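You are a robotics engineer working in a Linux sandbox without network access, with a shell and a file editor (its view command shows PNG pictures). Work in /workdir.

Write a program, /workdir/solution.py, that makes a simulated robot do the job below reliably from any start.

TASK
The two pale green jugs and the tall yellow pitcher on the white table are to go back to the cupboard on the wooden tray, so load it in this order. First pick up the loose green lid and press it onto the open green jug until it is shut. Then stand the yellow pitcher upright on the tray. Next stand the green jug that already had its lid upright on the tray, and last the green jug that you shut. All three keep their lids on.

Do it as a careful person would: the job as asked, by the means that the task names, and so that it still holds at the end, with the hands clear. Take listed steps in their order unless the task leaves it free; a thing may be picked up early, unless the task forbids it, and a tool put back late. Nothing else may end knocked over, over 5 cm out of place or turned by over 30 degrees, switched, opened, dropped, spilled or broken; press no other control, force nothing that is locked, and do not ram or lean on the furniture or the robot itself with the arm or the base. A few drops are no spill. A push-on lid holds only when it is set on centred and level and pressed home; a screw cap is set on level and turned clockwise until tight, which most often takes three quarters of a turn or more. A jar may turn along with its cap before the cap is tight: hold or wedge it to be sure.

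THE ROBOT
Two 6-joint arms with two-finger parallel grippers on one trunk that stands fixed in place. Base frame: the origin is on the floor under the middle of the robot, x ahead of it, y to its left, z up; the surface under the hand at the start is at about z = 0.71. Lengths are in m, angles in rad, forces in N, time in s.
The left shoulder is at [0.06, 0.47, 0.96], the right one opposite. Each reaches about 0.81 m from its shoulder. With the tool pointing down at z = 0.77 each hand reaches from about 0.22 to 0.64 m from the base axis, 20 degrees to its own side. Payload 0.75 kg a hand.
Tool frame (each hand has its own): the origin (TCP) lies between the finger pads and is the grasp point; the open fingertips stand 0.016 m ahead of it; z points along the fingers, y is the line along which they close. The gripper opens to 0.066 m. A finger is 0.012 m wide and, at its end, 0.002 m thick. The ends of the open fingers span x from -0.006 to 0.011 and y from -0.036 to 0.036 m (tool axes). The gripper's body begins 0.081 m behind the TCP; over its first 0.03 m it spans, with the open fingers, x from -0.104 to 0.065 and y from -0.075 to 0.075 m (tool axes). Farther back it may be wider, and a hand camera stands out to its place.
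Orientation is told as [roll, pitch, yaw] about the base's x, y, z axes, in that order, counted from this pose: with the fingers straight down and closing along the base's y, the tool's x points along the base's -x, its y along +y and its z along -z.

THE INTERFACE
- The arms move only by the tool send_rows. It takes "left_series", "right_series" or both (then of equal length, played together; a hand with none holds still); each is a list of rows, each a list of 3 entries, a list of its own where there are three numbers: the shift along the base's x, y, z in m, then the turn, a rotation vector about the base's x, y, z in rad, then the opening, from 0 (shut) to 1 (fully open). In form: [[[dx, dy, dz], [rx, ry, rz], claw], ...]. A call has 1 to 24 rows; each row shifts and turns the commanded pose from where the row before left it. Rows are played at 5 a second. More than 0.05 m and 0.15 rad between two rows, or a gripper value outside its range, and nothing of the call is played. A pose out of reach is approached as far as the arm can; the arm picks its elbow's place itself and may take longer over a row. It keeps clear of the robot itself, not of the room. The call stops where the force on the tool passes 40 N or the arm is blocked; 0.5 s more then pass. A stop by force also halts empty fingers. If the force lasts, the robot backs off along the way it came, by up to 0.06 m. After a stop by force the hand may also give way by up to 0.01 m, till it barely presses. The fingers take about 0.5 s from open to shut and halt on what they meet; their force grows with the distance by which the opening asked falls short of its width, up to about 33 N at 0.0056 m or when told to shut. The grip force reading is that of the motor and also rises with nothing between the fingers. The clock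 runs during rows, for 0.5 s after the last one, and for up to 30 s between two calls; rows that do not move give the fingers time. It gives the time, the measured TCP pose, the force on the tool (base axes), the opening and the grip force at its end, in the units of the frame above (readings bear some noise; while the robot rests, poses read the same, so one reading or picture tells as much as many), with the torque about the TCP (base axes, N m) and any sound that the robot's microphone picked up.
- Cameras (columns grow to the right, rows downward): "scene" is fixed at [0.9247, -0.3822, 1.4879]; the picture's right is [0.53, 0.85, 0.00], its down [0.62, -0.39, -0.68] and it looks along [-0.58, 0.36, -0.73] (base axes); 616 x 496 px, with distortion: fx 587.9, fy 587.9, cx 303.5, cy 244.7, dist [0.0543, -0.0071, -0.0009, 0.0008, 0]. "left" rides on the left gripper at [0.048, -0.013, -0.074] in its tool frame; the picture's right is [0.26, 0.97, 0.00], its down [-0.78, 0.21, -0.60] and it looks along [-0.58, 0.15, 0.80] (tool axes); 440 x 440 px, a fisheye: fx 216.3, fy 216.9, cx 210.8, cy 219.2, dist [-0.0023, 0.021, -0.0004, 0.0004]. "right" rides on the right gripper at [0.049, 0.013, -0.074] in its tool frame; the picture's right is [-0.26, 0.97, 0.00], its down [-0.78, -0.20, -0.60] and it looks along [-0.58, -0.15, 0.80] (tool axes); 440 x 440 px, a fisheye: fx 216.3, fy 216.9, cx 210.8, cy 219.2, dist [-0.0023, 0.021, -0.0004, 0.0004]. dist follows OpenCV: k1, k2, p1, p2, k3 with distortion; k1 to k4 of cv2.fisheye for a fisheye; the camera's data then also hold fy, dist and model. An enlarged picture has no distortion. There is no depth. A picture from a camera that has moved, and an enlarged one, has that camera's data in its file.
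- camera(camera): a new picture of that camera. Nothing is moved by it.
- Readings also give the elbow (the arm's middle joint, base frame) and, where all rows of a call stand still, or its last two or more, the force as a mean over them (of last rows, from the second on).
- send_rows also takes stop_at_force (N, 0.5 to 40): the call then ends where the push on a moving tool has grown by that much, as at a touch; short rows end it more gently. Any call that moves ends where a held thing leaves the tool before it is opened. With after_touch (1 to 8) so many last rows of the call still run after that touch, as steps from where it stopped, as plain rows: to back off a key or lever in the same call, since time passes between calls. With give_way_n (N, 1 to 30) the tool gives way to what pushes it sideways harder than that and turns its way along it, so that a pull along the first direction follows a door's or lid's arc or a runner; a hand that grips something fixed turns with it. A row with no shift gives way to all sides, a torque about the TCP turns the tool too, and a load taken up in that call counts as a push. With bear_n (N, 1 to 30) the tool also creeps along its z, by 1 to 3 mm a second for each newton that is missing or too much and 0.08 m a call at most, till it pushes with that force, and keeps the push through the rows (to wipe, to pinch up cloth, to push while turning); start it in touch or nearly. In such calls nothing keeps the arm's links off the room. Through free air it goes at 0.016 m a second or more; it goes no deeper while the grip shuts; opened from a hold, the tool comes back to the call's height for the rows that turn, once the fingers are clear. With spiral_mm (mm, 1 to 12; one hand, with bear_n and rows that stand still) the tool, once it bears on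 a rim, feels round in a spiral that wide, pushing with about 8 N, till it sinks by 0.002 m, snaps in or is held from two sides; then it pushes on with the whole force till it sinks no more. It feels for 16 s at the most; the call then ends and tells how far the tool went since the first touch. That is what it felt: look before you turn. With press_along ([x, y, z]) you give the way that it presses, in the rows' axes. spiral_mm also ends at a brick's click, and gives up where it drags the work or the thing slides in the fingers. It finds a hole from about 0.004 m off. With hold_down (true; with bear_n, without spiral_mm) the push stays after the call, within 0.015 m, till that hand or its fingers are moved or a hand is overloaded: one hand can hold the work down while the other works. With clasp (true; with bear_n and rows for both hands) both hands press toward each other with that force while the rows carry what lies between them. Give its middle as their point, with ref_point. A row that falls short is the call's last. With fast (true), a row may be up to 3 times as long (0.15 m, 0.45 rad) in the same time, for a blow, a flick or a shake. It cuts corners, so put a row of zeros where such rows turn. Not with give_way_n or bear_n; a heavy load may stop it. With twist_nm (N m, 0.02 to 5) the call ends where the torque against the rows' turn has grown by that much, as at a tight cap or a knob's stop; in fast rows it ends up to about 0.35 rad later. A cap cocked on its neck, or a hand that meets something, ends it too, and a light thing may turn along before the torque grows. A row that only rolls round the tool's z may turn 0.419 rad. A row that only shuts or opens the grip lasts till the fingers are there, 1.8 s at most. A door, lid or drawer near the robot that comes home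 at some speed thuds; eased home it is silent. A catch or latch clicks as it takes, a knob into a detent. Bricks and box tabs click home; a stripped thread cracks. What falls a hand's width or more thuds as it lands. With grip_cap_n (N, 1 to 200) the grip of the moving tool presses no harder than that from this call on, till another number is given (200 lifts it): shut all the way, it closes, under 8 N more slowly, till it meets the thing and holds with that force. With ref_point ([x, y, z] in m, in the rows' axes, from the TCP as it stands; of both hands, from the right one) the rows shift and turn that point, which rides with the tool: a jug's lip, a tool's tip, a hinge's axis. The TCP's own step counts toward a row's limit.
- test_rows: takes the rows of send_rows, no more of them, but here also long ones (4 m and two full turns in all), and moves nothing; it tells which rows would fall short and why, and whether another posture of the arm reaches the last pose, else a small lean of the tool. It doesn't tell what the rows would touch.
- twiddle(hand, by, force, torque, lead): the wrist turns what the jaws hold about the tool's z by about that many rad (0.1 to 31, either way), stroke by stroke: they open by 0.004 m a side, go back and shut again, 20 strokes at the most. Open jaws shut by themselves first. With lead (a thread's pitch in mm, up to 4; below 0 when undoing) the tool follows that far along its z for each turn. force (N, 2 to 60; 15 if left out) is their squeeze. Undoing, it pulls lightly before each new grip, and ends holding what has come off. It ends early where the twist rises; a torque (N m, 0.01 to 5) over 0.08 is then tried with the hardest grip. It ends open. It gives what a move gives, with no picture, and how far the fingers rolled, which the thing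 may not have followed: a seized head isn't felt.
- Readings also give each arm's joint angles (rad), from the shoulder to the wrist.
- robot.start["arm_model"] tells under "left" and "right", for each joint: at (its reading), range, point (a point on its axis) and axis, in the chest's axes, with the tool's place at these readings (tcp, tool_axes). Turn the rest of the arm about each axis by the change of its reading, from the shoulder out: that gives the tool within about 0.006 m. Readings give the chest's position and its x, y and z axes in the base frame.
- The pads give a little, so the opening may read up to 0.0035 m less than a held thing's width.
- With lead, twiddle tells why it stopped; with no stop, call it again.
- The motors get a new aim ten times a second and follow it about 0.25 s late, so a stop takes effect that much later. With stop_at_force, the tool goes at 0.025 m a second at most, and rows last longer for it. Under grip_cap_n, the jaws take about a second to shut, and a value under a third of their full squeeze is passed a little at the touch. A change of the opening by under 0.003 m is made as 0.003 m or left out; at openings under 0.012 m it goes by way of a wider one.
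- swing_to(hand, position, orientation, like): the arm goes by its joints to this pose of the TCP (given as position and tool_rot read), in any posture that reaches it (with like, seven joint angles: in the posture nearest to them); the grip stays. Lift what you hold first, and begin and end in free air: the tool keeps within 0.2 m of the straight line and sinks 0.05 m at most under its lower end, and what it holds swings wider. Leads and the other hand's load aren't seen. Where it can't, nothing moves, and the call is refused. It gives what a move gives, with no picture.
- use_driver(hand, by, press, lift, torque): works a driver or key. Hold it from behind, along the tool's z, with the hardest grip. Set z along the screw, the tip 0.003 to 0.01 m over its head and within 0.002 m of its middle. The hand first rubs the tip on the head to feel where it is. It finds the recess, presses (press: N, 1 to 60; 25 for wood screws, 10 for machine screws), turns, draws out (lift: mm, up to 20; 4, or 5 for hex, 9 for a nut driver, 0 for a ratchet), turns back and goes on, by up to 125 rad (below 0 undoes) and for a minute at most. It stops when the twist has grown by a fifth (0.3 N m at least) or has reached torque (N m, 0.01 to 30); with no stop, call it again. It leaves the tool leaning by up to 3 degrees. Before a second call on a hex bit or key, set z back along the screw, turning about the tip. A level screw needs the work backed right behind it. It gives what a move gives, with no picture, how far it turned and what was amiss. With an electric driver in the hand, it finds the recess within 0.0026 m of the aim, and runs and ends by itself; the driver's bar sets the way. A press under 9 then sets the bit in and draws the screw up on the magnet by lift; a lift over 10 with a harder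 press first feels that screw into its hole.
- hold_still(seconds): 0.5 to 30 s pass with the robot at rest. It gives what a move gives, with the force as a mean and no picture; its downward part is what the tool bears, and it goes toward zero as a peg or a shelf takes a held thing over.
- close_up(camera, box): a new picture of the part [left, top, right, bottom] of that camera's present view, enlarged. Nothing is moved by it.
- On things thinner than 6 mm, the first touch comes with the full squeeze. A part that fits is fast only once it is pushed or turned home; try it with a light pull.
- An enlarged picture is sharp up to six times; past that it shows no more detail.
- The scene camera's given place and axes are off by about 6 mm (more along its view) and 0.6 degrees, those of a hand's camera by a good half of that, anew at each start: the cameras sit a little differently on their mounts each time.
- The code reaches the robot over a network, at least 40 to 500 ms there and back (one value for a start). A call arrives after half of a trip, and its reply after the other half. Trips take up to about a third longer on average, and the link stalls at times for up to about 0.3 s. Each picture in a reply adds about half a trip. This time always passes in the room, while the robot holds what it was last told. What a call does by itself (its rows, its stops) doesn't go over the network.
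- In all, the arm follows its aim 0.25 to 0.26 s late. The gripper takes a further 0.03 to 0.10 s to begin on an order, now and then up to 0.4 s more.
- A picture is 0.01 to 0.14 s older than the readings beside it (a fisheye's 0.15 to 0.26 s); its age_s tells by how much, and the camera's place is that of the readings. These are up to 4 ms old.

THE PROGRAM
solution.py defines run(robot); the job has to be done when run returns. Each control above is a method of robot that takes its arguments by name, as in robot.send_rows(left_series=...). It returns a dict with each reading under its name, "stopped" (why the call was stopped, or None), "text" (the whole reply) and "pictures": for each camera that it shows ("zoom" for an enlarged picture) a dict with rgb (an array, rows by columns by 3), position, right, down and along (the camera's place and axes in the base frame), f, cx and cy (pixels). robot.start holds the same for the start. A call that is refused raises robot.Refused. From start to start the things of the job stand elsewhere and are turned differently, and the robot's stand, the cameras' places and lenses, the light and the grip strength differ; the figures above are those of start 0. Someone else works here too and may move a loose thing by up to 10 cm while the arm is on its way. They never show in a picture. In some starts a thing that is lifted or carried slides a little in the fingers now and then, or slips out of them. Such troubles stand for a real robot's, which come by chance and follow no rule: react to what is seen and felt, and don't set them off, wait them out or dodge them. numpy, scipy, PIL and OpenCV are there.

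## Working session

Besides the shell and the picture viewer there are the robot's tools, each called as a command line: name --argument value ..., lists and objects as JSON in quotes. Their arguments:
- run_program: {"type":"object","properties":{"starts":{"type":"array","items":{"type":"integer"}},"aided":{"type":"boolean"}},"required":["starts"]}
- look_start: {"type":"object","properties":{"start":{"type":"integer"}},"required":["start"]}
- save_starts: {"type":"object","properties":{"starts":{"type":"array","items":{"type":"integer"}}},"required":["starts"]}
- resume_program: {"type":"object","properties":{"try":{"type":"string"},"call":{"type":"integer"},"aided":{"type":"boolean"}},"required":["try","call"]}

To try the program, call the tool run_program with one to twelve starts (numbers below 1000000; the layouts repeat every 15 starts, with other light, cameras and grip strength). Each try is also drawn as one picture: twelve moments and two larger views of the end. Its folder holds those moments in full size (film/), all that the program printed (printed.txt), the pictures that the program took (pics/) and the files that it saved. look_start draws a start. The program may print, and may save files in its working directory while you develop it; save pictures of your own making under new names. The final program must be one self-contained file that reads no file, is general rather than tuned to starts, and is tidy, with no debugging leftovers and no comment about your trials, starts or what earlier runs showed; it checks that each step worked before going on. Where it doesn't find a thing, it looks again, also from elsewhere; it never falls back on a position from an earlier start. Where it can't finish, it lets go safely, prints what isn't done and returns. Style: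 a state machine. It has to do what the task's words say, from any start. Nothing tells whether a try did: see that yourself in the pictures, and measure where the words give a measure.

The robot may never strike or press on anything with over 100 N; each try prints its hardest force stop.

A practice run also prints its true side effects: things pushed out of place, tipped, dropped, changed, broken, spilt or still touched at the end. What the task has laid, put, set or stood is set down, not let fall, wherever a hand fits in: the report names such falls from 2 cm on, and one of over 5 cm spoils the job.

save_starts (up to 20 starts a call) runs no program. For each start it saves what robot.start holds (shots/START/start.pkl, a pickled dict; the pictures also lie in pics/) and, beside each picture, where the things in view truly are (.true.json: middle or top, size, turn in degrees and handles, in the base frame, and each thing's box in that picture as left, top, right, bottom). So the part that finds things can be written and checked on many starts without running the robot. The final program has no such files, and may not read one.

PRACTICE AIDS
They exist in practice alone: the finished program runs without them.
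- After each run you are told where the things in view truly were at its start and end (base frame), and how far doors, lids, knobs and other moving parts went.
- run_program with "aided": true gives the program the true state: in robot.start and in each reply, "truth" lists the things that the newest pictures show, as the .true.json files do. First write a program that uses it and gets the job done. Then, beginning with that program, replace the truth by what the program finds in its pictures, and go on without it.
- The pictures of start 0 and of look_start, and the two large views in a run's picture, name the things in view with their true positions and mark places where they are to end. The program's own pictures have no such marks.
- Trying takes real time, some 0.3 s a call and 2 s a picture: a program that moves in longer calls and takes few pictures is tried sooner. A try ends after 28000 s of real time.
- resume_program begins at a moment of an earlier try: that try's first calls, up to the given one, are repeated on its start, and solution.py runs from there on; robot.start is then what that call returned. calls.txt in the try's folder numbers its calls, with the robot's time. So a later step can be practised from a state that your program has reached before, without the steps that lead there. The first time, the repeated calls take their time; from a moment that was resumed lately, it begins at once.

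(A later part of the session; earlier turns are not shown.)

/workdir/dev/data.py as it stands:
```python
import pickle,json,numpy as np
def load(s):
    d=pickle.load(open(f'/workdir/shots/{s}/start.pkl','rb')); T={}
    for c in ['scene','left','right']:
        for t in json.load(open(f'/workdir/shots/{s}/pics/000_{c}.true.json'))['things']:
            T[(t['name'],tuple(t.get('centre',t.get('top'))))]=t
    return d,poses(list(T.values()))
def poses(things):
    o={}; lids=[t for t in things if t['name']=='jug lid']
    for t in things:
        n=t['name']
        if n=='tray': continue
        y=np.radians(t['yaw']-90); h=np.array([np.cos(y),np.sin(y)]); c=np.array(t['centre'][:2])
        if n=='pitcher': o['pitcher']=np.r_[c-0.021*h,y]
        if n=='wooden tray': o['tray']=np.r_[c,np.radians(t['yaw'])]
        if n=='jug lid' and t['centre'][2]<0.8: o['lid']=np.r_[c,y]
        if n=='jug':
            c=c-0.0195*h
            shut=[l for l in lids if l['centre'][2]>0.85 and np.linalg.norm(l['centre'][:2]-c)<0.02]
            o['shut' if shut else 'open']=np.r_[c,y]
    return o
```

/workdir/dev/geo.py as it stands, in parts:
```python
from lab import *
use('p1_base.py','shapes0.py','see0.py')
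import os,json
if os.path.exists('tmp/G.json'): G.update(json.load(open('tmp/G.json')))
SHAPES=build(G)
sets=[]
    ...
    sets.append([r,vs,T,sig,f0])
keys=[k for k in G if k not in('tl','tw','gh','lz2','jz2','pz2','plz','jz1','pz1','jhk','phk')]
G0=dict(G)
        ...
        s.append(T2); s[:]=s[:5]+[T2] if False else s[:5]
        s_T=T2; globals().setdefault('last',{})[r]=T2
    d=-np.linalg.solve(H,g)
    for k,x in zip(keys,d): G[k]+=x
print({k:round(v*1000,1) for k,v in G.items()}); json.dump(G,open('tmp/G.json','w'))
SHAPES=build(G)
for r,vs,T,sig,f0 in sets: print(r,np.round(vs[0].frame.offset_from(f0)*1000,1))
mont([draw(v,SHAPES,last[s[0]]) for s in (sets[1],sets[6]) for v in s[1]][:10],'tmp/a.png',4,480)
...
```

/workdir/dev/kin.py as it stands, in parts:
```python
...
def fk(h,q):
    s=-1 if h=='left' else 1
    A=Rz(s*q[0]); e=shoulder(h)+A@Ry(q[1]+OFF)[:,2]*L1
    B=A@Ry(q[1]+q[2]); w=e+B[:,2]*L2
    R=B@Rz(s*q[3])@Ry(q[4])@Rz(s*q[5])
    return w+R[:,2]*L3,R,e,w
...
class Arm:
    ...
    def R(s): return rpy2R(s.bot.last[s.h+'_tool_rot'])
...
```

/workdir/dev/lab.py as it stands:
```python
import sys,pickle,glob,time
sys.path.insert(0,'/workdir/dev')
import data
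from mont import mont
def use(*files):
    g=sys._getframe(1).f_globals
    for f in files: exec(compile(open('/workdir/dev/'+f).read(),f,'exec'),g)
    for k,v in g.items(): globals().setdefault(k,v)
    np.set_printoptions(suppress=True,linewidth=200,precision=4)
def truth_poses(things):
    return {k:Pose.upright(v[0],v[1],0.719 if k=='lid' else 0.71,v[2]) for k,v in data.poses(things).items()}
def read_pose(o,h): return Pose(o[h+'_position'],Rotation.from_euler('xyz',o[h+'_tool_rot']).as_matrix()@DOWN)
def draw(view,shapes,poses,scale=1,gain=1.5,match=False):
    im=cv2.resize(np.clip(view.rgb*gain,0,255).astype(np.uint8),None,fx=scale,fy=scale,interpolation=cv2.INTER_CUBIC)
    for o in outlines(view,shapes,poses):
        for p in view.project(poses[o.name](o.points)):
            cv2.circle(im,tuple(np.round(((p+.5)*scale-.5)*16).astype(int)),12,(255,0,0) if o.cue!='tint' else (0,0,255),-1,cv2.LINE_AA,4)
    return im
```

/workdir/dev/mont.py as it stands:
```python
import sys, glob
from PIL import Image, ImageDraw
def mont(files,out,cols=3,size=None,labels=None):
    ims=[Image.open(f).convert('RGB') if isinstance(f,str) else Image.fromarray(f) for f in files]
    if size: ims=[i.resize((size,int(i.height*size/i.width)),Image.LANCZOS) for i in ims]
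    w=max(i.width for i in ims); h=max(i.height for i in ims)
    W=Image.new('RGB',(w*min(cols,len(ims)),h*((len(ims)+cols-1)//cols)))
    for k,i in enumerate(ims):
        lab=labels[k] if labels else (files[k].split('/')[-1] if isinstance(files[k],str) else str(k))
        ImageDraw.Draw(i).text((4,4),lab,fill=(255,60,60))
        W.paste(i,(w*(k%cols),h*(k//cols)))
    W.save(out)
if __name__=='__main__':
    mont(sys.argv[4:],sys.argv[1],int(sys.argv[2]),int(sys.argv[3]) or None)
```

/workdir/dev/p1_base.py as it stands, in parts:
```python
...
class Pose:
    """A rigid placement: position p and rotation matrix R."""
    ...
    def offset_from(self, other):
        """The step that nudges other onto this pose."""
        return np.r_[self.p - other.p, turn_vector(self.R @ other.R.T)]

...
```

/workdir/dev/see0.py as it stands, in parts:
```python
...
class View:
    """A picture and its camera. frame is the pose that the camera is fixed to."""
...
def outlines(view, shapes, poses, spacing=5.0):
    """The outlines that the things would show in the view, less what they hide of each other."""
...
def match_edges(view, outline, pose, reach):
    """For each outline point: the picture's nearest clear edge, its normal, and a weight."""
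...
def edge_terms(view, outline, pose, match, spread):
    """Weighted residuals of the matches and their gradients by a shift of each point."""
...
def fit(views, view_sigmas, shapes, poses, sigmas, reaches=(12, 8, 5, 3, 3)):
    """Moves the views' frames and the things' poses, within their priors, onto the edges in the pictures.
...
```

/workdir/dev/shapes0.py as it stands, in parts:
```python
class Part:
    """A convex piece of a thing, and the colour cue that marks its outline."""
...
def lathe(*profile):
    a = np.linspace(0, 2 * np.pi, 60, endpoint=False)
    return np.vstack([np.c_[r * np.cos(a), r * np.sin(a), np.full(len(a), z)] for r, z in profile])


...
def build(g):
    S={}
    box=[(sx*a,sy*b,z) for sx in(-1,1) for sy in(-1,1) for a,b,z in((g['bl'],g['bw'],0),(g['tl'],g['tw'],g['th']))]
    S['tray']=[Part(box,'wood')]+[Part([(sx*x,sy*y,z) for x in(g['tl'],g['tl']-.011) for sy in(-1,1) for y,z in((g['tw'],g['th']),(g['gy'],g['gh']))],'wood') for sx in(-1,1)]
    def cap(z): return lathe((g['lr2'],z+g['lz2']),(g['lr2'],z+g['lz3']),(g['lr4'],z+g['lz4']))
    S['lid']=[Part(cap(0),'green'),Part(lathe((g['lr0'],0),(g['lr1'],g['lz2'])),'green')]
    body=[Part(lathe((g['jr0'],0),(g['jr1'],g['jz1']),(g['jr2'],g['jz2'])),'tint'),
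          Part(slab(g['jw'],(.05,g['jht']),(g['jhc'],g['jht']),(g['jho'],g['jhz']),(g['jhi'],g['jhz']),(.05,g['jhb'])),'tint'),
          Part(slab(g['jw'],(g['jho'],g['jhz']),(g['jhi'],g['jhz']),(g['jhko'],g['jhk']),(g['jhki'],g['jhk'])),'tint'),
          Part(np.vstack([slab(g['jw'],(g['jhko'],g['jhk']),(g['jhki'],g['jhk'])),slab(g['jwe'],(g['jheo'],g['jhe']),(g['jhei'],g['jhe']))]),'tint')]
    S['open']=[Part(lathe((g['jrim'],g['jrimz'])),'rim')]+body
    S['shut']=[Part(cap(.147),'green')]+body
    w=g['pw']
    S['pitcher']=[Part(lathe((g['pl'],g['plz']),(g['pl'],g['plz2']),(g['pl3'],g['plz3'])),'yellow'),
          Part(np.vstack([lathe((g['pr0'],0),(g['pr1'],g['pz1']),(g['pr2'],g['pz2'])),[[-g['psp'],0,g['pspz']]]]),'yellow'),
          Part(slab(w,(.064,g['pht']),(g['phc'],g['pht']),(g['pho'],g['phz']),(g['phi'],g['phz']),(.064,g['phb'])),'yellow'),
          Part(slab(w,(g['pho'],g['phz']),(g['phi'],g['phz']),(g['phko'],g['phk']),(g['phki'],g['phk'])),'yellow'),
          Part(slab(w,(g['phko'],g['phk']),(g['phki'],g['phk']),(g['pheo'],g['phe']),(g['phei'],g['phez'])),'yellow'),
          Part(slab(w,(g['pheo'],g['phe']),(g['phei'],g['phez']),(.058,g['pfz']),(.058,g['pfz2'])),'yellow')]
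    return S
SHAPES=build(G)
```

View /workdir/tmp/a.png

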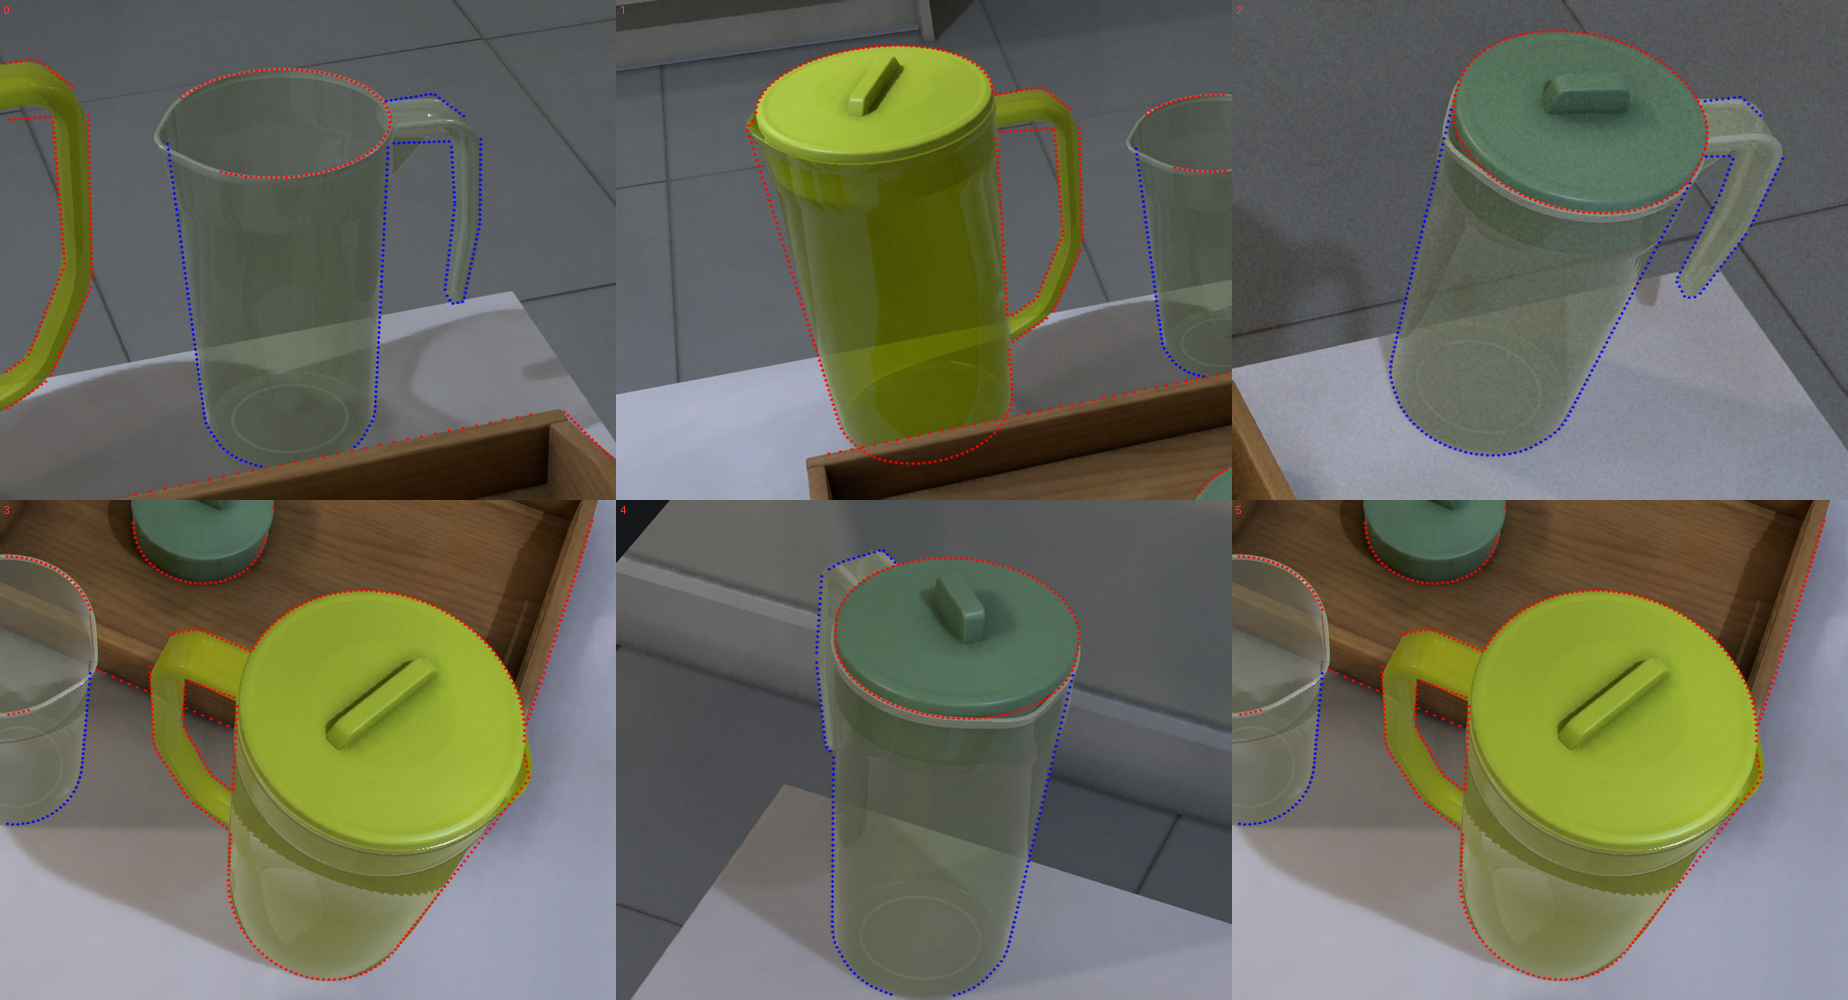

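```bash
cd /workdir; python3 - <<'EOF'
import json
G=json.load(open('tmp/G.json')); G.update(lr1=.0495,lr0=.0485,lr2=.0523,lz2=.0285,lz3=.0325,lr4=.050,lz4=.0345); json.dump(G,open('tmp/G.json','w'))
s=open('dev/shapes0.py').read()
s=s.replace("""Part(np.vstack([lathe((g['pr0'],0),(g['pr1'],g['pz1']),(g['pr2'],g['pz2'])),[[-g['psp'],0,g['pspz']]]]),'yellow'),""","""Part(lathe((g['pr0'],0),(g['pr1'],g['pz1']),(g['pr2'],g['pz2'])),'yellow'),
          Part([(-g['psp'],0,g['pspz']),(-.062,.028,.231),(-.062,-.028,.231),(-.064,0,.19)],'yellow'),""")
open('dev/shapes0.py','w').write(s)
s=open('dev/geo.py').read()
s=s.replace("""keys=[k for k in G if k not in('tl','tw','gh','lz2','jz2','pz2','plz','jz1','pz1','jhk','phk')]""","""hand=[]
for r in ('runs/008_start0','runs/008_start17','runs/004_start0'):
    log=pickle.load(open(r+'/log.pkl','rb')); T=truth_poses(log[0][2]['truth']); sig={k:np.array([4e-4]*2+[1e-5]*3+[.005]) for k in T}; last=log[0][2]
    for n,k,o in log:
        if 'time' in o: last=o
        if n=='camera' and k['camera']!='scene':
            h=k['camera']; f0=read_pose(last,h); v=View(o['pictures'][h],f0)
            fit([v],[np.array([.006]*3+[.08]*3)],SHAPES,T,sig,(25,20,14,8,5,3))
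            n_ok=sum(match_edges(v,o_,T[o_.name],2)[2].sum() for o_ in outlines(v,SHAPES,T)); n_all=sum(len(o_.points) for o_ in outlines(v,SHAPES,T))
            d=v.frame.offset_from(f0)
            if n_ok>90:
                print(r[-7:],h,np.round(np.delete(last[h+'_joint angles'],2),1),'dp',np.round(d[:3]*1000,1),'rot base',np.round(np.degrees(d[3:]),1),'tool',np.round(np.degrees(f0.R.T@d[3:]),1),int(n_ok),n_all)
                sets.append([r,[v],T,sig,f0])
keys=[k for k in G if k not in('tl','tw','gh','jz2','pz2','plz','jz1','pz1','jhk','phk','lr1')]""")
s=s.replace("print({k:round(v*1000,1) for k,v in G.items()})","print({k:round(float(v)*1000,1) for k,v in G.items()})")
s=s.replace("globals().setdefault('last',{})[r]=T2","globals().setdefault('lastT',{})[id(vs)]=T2")
s=s[:s.index("for r,vs,T,sig,f0 in sets: print")]+"mont([draw(s[1][0],SHAPES,lastT[id(s[1])]) for s in sets[8::4]][:8],'tmp/a.png',4)\n"
open('dev/geo.py','w').write(s)
EOF
time timeout 500 python3 dev/geo.py 6
```

```text
_start0 left [ 0.9  0.   1.7  0.3  0.9 -0.6] dp [ 2.   7.9 13.4] rot base [-0.6  4.   3.6] tool [ 1.3  0.3 -5.3] 156 245
_start0 left [ 0.9  0.7  0.7  0.   1.3 -0. ] dp [-2.7  5.4 12.1] rot base [-1.2  2.9  3.3] tool [ 1.3  0.6 -4.3] 189 280
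_start0 left [ 0.1  0.4  0.8  0.3  2.  -1.5] dp [-2.3  0.6  6.9] rot base [-0.8  2.3  3.3] tool [ 1.1 -1.3 -3.8] 143 227
_start0 left [ 0.2  0.2  1.4  0.2  1.4 -0.8] dp [-2.8  5.2 10.3] rot base [-2.4  1.9  3.2] tool [ 1.9 -1.  -3.9] 112 249
_start0 left [ 0.9  0.2  1.4  0.3  1.3 -0.7] dp [-1.3  5.3 12.5] rot base [-0.4  3.2  3.6] tool [ 1.6 -0.3 -4.6] 148 240
_start0 left [ 0.4 -0.1  1.7 -0.2  1.6 -1.1] dp [-0.4  0.6  6.6] rot base [-1.4  0.7  4.9] tool [ 1.6 -1.5 -4.7] 141 253
_start0 left [ 0.4  0.3  1.1  0.   1.7 -0.7] dp [-3.7  0.6  9.8] rot base [-0.8  0.9  3.9] tool [ 1.  -0.4 -3.9] 126 273
_start0 right [ 0.5  0.6  0.9  0.1  1.3 -0.2] dp [-2.6  2.   0.7] rot base [ 2.8 -0.7  1.7] tool [-2.1 -2.4 -0.8] 100 138
_start0 right [ 0.5  0.1  1.3 -0.   1.8 -0.7] dp [-2.2  6.1 -7.5] rot base [4.2 0.3 1.6] tool [-1.7 -3.8 -1.8] 136 242
_start0 right [ 1.1  0.7  0.4 -0.5  2.1  1.3] dp [-1.2 -8.6 -7.6] rot base [2.1 2.  3.9] tool [-2.5  2.6 -3.2] 140 210
_start0 right [ 0.7  0.4  1.2  0.2  1.4 -0.6] dp [-6.   5.   1.7] rot base [ 3.1 -0.   1.1] tool [-1. -3. -1.] 149 239
_start0 right [ 0.5 -0.5  2.2 -0.1  0.8  0.2] dp [ 3.5  3.4 -1.3] rot base [2.4 0.4 0.2] tool [-2.  -0.5  1.2] 140 193
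_start0 right [ 0.5 -0.2  1.8  0.   1.6  0.5] dp [ 2.6  5.4 -5.5] rot base [4.  0.8 0.9] tool [-3.9  0.8 -1.1] 114 198
_start0 right [ 0.4  0.7  0.5  0.1  1.8 -0.2] dp [ 0.  -2.7 -3.4] rot base [ 3.3 -0.8  1.8] tool [-2.6 -2.5 -1.3] 115 152
_start0 right [0.5 0.2 1.4 0.1 1.6 1.2] dp [-0.2 -1.9  1.2] rot base [ 3.6 -1.   1.4] tool [-3.1  1.6 -1.9] 113 227
start17 left [ 0.8  0.3  1.2  0.1  1.1 -0.1] dp [-1.4 15.5 10.2] rot base [-2.1 -0.2  3.5] tool [-0.5 -1.8 -3.6] 201 329
start17 left [ 0.2 -0.3  2.   0.1  1.1 -0.4] dp [-10.2   1.    5.2] rot base [-1.8 -1.4  3.4] tool [-0.4 -2.1 -3.5] 119 203
start17 left [ 0.1  0.5  1.   0.4  1.2 -0.7] dp [-7.   8.  10.4] rot base [-2.6 -0.4  2.8] tool [-0.3 -2.1 -3.1] 123 191
start17 left [ 0.4  0.1  1.2  0.   1.8 -0.8] dp [-7.  -1.6  3.2] rot base [-1.9 -1.9  2.7] tool [-1.1 -2.5 -2.6] 115 240
start17 left [ 0.3 -0.1  1.8  0.   1.3 -0.1] dp [-11.   -2.8   7.5] rot base [-1.4 -1.1  3.6] tool [-0.  -1.5 -3.7] 112 195
start17 left [ 0.9  0.4  0.8 -0.   1.7  0.1] dp [-4.8  6.7  4.5] rot base [-1.7 -0.5  2.1] tool [ 0.3 -1.6 -2.2] 158 264
start17 left [ 0.1  0.2  1.2  0.4  1.6 -1.1] dp [-8.4  1.   7.7] rot base [-1.7 -1.1  2.7] tool [-1.6 -2.1 -2.2] 147 252
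start17 left [ 0.7 -0.1  1.5  0.   1.6  0. ] dp [-6.7  2.   3.6] rot base [-2.1 -0.7  1.3] tool [ 0.9 -1.9 -1.5] 107 245
start17 left [0.9 0.3 1.2 0.1 1.7 0.7] dp [-6.1  1.3  6.5] rot base [-1.8 -0.8  1.3] tool [ 1.8 -1.1 -1. ] 127 258
start17 left [ 0.5  0.5  0.9 -0.1  1.6  0.6] dp [-20.  -10.4   2.3] rot base [-2.6  0.2 -0.4] tool [ 2.6  0.4 -0.1] 116 173
start17 right [0.4 0.3 1.2 0.1 1.8 0.7] dp [1.3 2.9 1.4] rot base [ 1.9 -2.   0.4] tool [-2.3 -1.4 -0.7] 134 211
start17 right [ 1.   0.6  0.8 -0.4  1.5  1. ] dp [-6.7  0.8  2.3] rot base [1.1 0.2 1. ] tool [-1.4  0.3 -0.4] 189 272
start17 right [ 0.4  0.1  1.6 -0.   1.5 -0.7] dp [-1.5 -0.5  3.6] rot base [ 2.1 -1.2 -0.1] tool [ 0.  -2.4  0.1] 162 273
start17 right [ 0.5  0.4  1.  -0.1  1.2  0.2] dp [-9.3 -1.   5.1] rot base [ 0.9 -1.4  0.9] tool [-0.8 -1.7 -0.6] 92 126
start17 right [ 0.6  0.6  0.5  0.1  1.7 -0.2] dp [-6.7  0.1  7.2] rot base [ 1.3 -1.6  0.5] tool [ 0.2 -2.1 -0.7] 120 173
start17 right [ 0.4 -0.1  1.4 -0.1  1.9 -0.7] dp [-0.5  1.5  2.9] rot base [ 2.3 -1.2  0.9] tool [ 0.1 -2.6 -0.9] 134 214
start17 right [ 0.8  0.1  1.4 -0.2  1.   0.4] dp [-10.7  -0.9   6.1] rot base [ 1.  -1.2  0.7] tool [-0.7 -1.5 -0.4] 126 172
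start17 right [ 0.9  0.6  0.7 -0.1  1.8  1.6] dp [-5.4  5.   2.7] rot base [ 1.8 -1.2  1.5] tool [-2.3  0.3 -1.3] 166 269
start17 right [ 0.7 -0.1  1.6 -0.4  1.4  1.1] dp [-6.1  6.   0.9] rot base [ 1.8 -0.7  1. ] tool [-2.2 -0.  -0.1] 95 128
start17 right [ 0.9  0.7  0.5 -0.1  2.   2.6] dp [-4.4  4.9  1.5] rot base [ 1.7 -0.6  1.1] tool [-0.5  1.7 -1.1] 108 212
start17 right [ 0.4  0.3  1.4  0.6  1.  -1. ] dp [-2.9 -5.9  6.1] rot base [ 1.4 -1.6 -0.9] tool [ 1.3 -1.9  0.1] 124 169
_start0 right [ 1.   0.8  0.5 -0.3  1.7  1. ] dp [ 0.5 -0.4 -3.6] rot base [2.3 1.7 2.4] tool [-3.   1.7 -1.5] 182 278
_start0 right [ 1.1  0.7  1.1 -0.3  1.1  1.2] dp [-0.4 -0.2 -5. ] rot base [1.9 2.1 1.4] tool [-2.3  2.  -0.7] 172 327
_start0 right [ 1.   0.9  1.1 -0.3  1.   1.2] dp [ 2.4  0.8 -4.4] rot base [2.  1.8 1. ] tool [-2.2  1.8 -0.2] 169 309
_start0 right [ 1.   0.9  1.1 -0.3  1.   1.2] dp [ 2.8  1.  -3.7] rot base [2.  2.2 0.9] tool [-2.2  2.2 -0.2] 111 311
_start0 right [ 1.   0.9  1.1 -0.3  1.   1.2] dp [ 2.5  1.4 -3.9] rot base [1.8 1.9 1.1] tool [-2.   1.9 -0.4] 105 313
{'tl': 200.0, 'tw': 140.0, 'bl': 199.1, 'bw': 138.2, 'th': 43.4, 'gy': 65.1, 'gh': 62.0, 'lr0': 48.8, 'lr1': 49.5, 'lr2': 51.6, 'lz2': 27.9, 'lz3': 32.5, 'lr4': 51.8, 'lz4': 34.3, 'jr0': 38.8, 'jr1': 40.1, 'jz1': 8.0, 'jr2': 49.9, 'jz2': 165.0, 'jrim': 52.2, 'jrimz': 172.6, 'jw': 10.4, 'jht': 169.0, 'jhb': 154.0, 'jhc': 80.4, 'jho': 96.9, 'jhi': 87.2, 'jhz': 153.5, 'jhk': 105.0, 'jhko': 97.2, 'jhki': 91.4, 'jhe': 58.7, 'jheo': 91.0, 'jhei': 84.1, 'jwe': 5.3, 'pr0': 48.1, 'pr1': 54.8, 'pz1': 8.0, 'pr2': 68.2, 'pz2': 228.0, 'pl': 68.7, 'plz': 232.0, 'plz2': 238.2, 'pl3': 66.0, 'plz3': 241.7, 'pw': 10.0, 'pht': 223.6, 'phb': 210.5, 'phc': 100.6, 'pho': 118.8, 'phi': 107.0, 'phz': 207.0, 'phk': 115.0, 'phko': 113.0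, 'phki': 104.5, 'phe': 67.8, 'pheo': 88.8, 'phei': 83.3, 'phez': 69.3, 'pfz': 50.5, 'pfz2': 54.1, 'psp': 77.1, 'pspz': 231.3}
real	0m42.690s
user	0m42.535s
sys	0m0.236s
```

View /workdir/tmp/a.png

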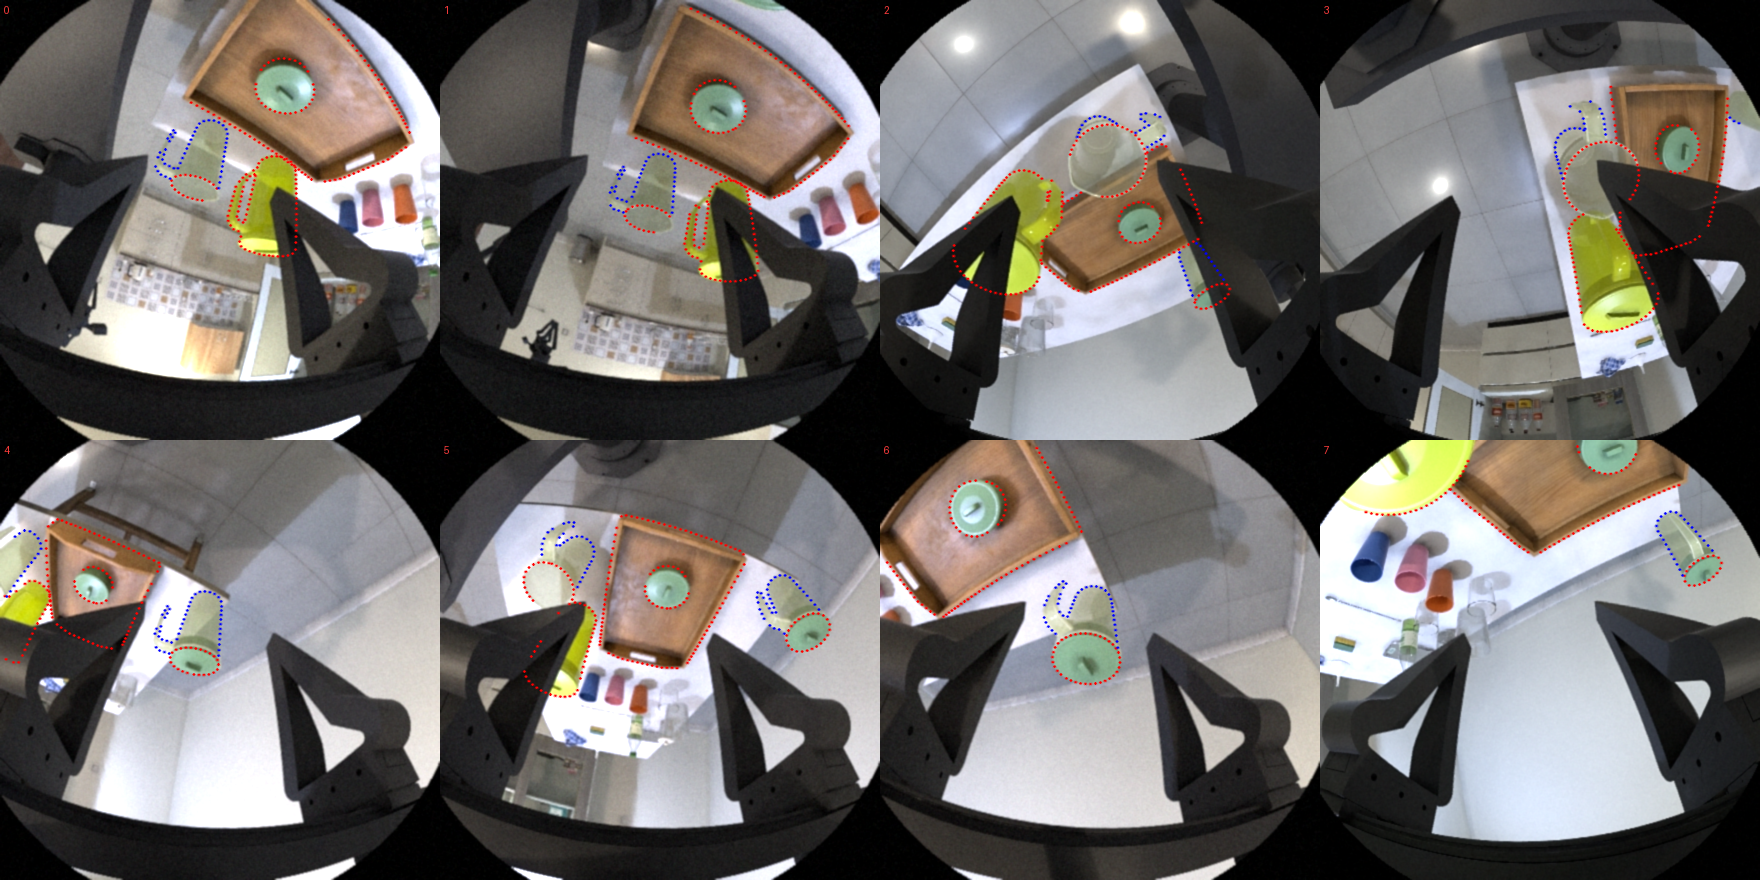

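```bash
cd /workdir; cat > dev/an3.py <<'EOF'
from lab import *
use('p1_base.py','shapes0.py','see0.py')
import json, kin
from scipy.optimize import least_squares
G.update(json.load(open('tmp/G.json'))); SHAPES=build(G)
D={}
for r in ('runs/008_start0','runs/008_start17','runs/004_start0','runs/005_start0'):
    log=pickle.load(open(r+'/log.pkl','rb')); T=truth_poses(log[0][2]['truth']); sig={k:np.array([4e-4]*2+[1e-5]*3+[.005]) for k in T}; last=log[0][2]
    if '005' in r: T.pop('lid')
    for n,k,o in log:
        if 'time' in o: last=o
        for h in o.get('pictures',{}):
            if h not in('left','right'): continue
            f0=read_pose(last,h); v=View(o['pictures'][h],f0)
            T2=fit([v],[np.array([.008]*3+[.08]*3)],SHAPES,T,sig,(25,20,14,8,5,3))
            H=np.zeros((6,6)); n_ok=0
            for o_ in outlines(v,SHAPES,T2):
                m=match_edges(v,o_,T2[o_.name],2); P,miss,sl,w=edge_terms(v,o_,T2[o_.name],m,1); J=np.c_[sl,np.cross(P-v.frame.p,sl)]; H+=J.T@(J*w[:,None]); n_ok+=m[2].sum()
            if n_ok>60: D.setdefault((r.split('_')[1],h),[]).append((np.delete(last[h+'_joint angles'],2),v.frame.offset_from(f0),np.linalg.inv(H+np.eye(6)),f0))
def jac(h,q):
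    f=lambda q:Pose(*kin.fk(h,q)[:2]); f0=f(q)
    return np.array([f(q+1e-5*e).offset_from(f0)/1e-5 for e in np.eye(6)]).T
def grav(h,q):
    def hs(q):
        p,R,e,w=kin.fk(h,q); return e[2]*1.0+w[2]*1.0+(w+R[:,2]*.1)[2]*1.0
    return np.array([(hs(q+1e-5*e)-hs(q))/1e-5 for e in np.eye(6)])
for (s,h),rows in D.items():
  for model in (0,1,2):
    A=[];b=[];W=[]
    for q,d,C,f0 in rows:
        J=jac(h,q); M=np.zeros((6,6)); M[:3,:3]=f0.R; M[3:,3:]=f0.R
        g=grav(h,q)
        A.append(np.c_[J,M,(J*g)[:,[1,2,3,4]]*(model>0),np.eye(6)*(model>1)]); b.append(d); W.append(np.linalg.cholesky(np.linalg.inv(C+np.diag([1e-3]*3+[.004]*3)**2)).T)
    pr=np.array([.05]*6+[.003]*3+[.006]*3+[.05,.1,.3,.3]+[.004]*3+[.01]*3)
    f=least_squares(lambda x:np.r_[np.concatenate([w@(a@x-y) for a,y,w in zip(A,b,W)]),x/pr],np.zeros(22),loss='soft_l1')
    R=np.array([y-a@f.x for a,y in zip(A,b)])
    print(s,h,len(rows),'m',model,'cost %.0f'%f.cost,'med res mm',np.round(np.median(abs(R[:,:3]),0)*1000,1),'deg',np.round(np.degrees(np.median(abs(R[:,3:]),0)),2),'| x',np.round(f.x*1000).astype(int)[:12+4*(model>0)+6*(model>1)])
EOF
timeout 500 python3 dev/an3.py
```

```text
start0 right 23 m 0 cost 102 med res mm [1.2 0.7 1.7] deg [0.17 0.19 0.2 ] | x [-16 -12  10  55 -21 -44  -1   0   6  -5  -1   0]
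start0 right 23 m 1 cost 95 med res mm [0.9 0.7 1.1] deg [0.16 0.2  0.21] | x [ -15  -13   33   54  -17  -44   -1    0    8   -5   -4    0    1   43 -238 -191]
start0 right 23 m 2 cost 81 med res mm [0.9 0.6 1.1] deg [0.13 0.17 0.24] | x [ -16   -2   10   55  -10  -49   -4    1    3   -4   -1    0    4   30 -108 -109   -4   -3   -7    2   -2   -3]
start0 left 13 m 0 cost 50 med res mm [1.7 1.4 1.2] deg [0.24 0.23 0.2 ] | x [-11 -11  13  24   8  60  -2   2 -10   8  -3   0]
start0 left 13 m 1 cost 46 med res mm [1.7 1.4 1.6] deg [0.22 0.21 0.19] | x [ -11   -9  119   23    4   60   -1    2  -11    8   -3    0    1  174   39 -161]
start0 left 13 m 2 cost 43 med res mm [1.1 1.  1.4] deg [0.28 0.14 0.15] | x [  -3  -21   95   20    8   61   -1    1   -9    6   -5    0   -3  137  -32 -161    4    2   -2    1    9    6]
start17 right 13 m 0 cost 50 med res mm [1.6 1.  0.6] deg [0.2  0.15 0.09] | x [ -4 -16  23  19 -34 -12   3  -1  -5   0  -7   0]
start17 right 13 m 1 cost 43 med res mm [1.8 0.8 0.8] deg [0.15 0.26 0.1 ] | x [  -3  -16   56   19  -35  -12    3   -1   -5    0   -9    0    1   54  -87 -284]
start17 right 13 m 2 cost 32 med res mm [1.2 0.6 0.7] deg [0.18 0.1  0.11] | x [ -10    7    4   24  -34  -21    2    0   -6   -3   -8    0    7    8   -4 -217   -7   -1   -1   -9    0   -4]
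start17 left 11 m 0 cost 85 med res mm [2.7 1.9 1.7] deg [0.24 0.42 0.65] | x [ -8 -25  33  28 -34  26   4   1  -6  -8  -5   0]
start17 left 11 m 1 cost 82 med res mm [2.4 2.  1. ] deg [0.15 0.37 0.61] | x [  -8  -32   75   30  -36   28    4    2   -5  -12   -6    0   -4   70   24 -286]
start17 left 11 m 2 cost 77 med res mm [1.3 1.8 1.1] deg [0.12 0.33 0.68] | x [ -16  -23   77   27  -21   30    4    3   -4  -16   -2    0   -2   95  -46 -288   -5   -5   -1  -11   -5   -7]
```

```bash
cd /workdir; ls -la . dev tmp | head -100; wc -l dev/*.py
```

```text
.:
total 44
drwxr-xr-x  9 agent agent 4096 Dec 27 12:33 .
drwxr-xr-x 22 root  root  4096 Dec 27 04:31 ..
drwxr-xr-x  2 agent agent 4096 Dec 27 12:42 __pycache__
drwxr-xr-x  2 agent agent 4096 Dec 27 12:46 dev
drwxr-xr-x  2 agent agent 4096 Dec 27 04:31 pics
drwxr-xr-x 27 agent agent 4096 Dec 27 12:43 runs
drwxr-xr-x 17 agent agent 4096 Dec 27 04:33 shots
-rw-r--r--  1 agent agent 7606 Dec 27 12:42 solution.py
drwxr-xr-x  3 agent agent 4096 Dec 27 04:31 start0
drwxr-xr-x  2 agent agent 4096 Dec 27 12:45 tmp

dev:
total 112
drwxr-xr-x 2 agent agent  4096 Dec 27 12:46 .
drwxr-xr-x 9 agent agent  4096 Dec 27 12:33 ..
-rw-r--r-- 1 agent agent  1039 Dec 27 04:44 an1.py
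-rw-r--r-- 1 agent agent  1596 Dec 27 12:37 an2.py
-rw-r--r-- 1 agent agent  2296 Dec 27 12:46 an3.py
-rw-r--r-- 1 agent agent   971 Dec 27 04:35 cam.py
-rw-r--r-- 1 agent agent   939 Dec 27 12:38 common.py
-rw-r--r-- 1 agent agent   998 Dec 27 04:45 data.py
-rw-r--r-- 1 agent agent  2857 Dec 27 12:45 geo.py
-rw-r--r-- 1 agent agent  4948 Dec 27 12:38 kin.py
-rw-r--r-- 1 agent agent  1013 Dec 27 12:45 lab.py
-rwxr-xr-x 1 agent agent   208 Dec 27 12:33 mk.sh
-rw-r--r-- 1 agent agent   780 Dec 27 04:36 mont.py
-rw-r--r-- 1 agent agent  1966 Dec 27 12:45 p1_base.py
-rw-r--r-- 1 agent agent   678 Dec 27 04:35 probe1.py
-rw-r--r-- 1 agent agent  1056 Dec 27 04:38 probe2.py
-rw-r--r-- 1 agent agent  2001 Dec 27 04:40 probe3.py
-rw-r--r-- 1 agent agent  2439 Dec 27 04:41 probe4.py
-rw-r--r-- 1 agent agent  1980 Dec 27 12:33 probe5.py
-rw-r--r-- 1 agent agent  1166 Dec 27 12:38 probe6.py
-rw-r--r-- 1 agent agent   504 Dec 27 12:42 probe7.py
-rw-r--r-- 1 agent agent  1074 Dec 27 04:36 rect.py
-rw-r--r-- 1 agent agent 10412 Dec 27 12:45 see0.py
-rw-r--r-- 1 agent agent  3019 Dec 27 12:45 shapes0.py
-rw-r--r-- 1 agent agent   230 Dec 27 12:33 wd.py

tmp:
total 7392
drwxr-xr-x 2 agent agent    4096 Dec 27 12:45 .
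drwxr-xr-x 9 agent agent    4096 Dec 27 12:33 ..
-rw-r--r-- 1 agent agent    1603 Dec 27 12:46 G.json
-rw-r--r-- 1 agent agent 2025710 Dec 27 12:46 a.png
-rw-r--r-- 1 agent agent 2171405 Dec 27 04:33 m0.png
-rw-r--r-- 1 agent agent 2128368 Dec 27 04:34 m1.png
-rw-r--r-- 1 agent agent 1223597 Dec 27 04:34 m2.png
   21 dev/an1.py
   29 dev/an2.py
   37 dev/an3.py
   21 dev/cam.py
   17 dev/common.py
   21 dev/data.py
   48 dev/geo.py
  103 dev/kin.py
   18 dev/lab.py
   14 dev/mont.py
   79 dev/p1_base.py
   13 dev/probe1.py
   21 dev/probe2.py
   31 dev/probe3.py
   38 dev/probe4.py
   42 dev/probe5.py
   18 dev/probe6.py
   10 dev/probe7.py
   18 dev/rect.py
  204 dev/see0.py
   44 dev/shapes0.py
    4 dev/wd.py
  851 total
```

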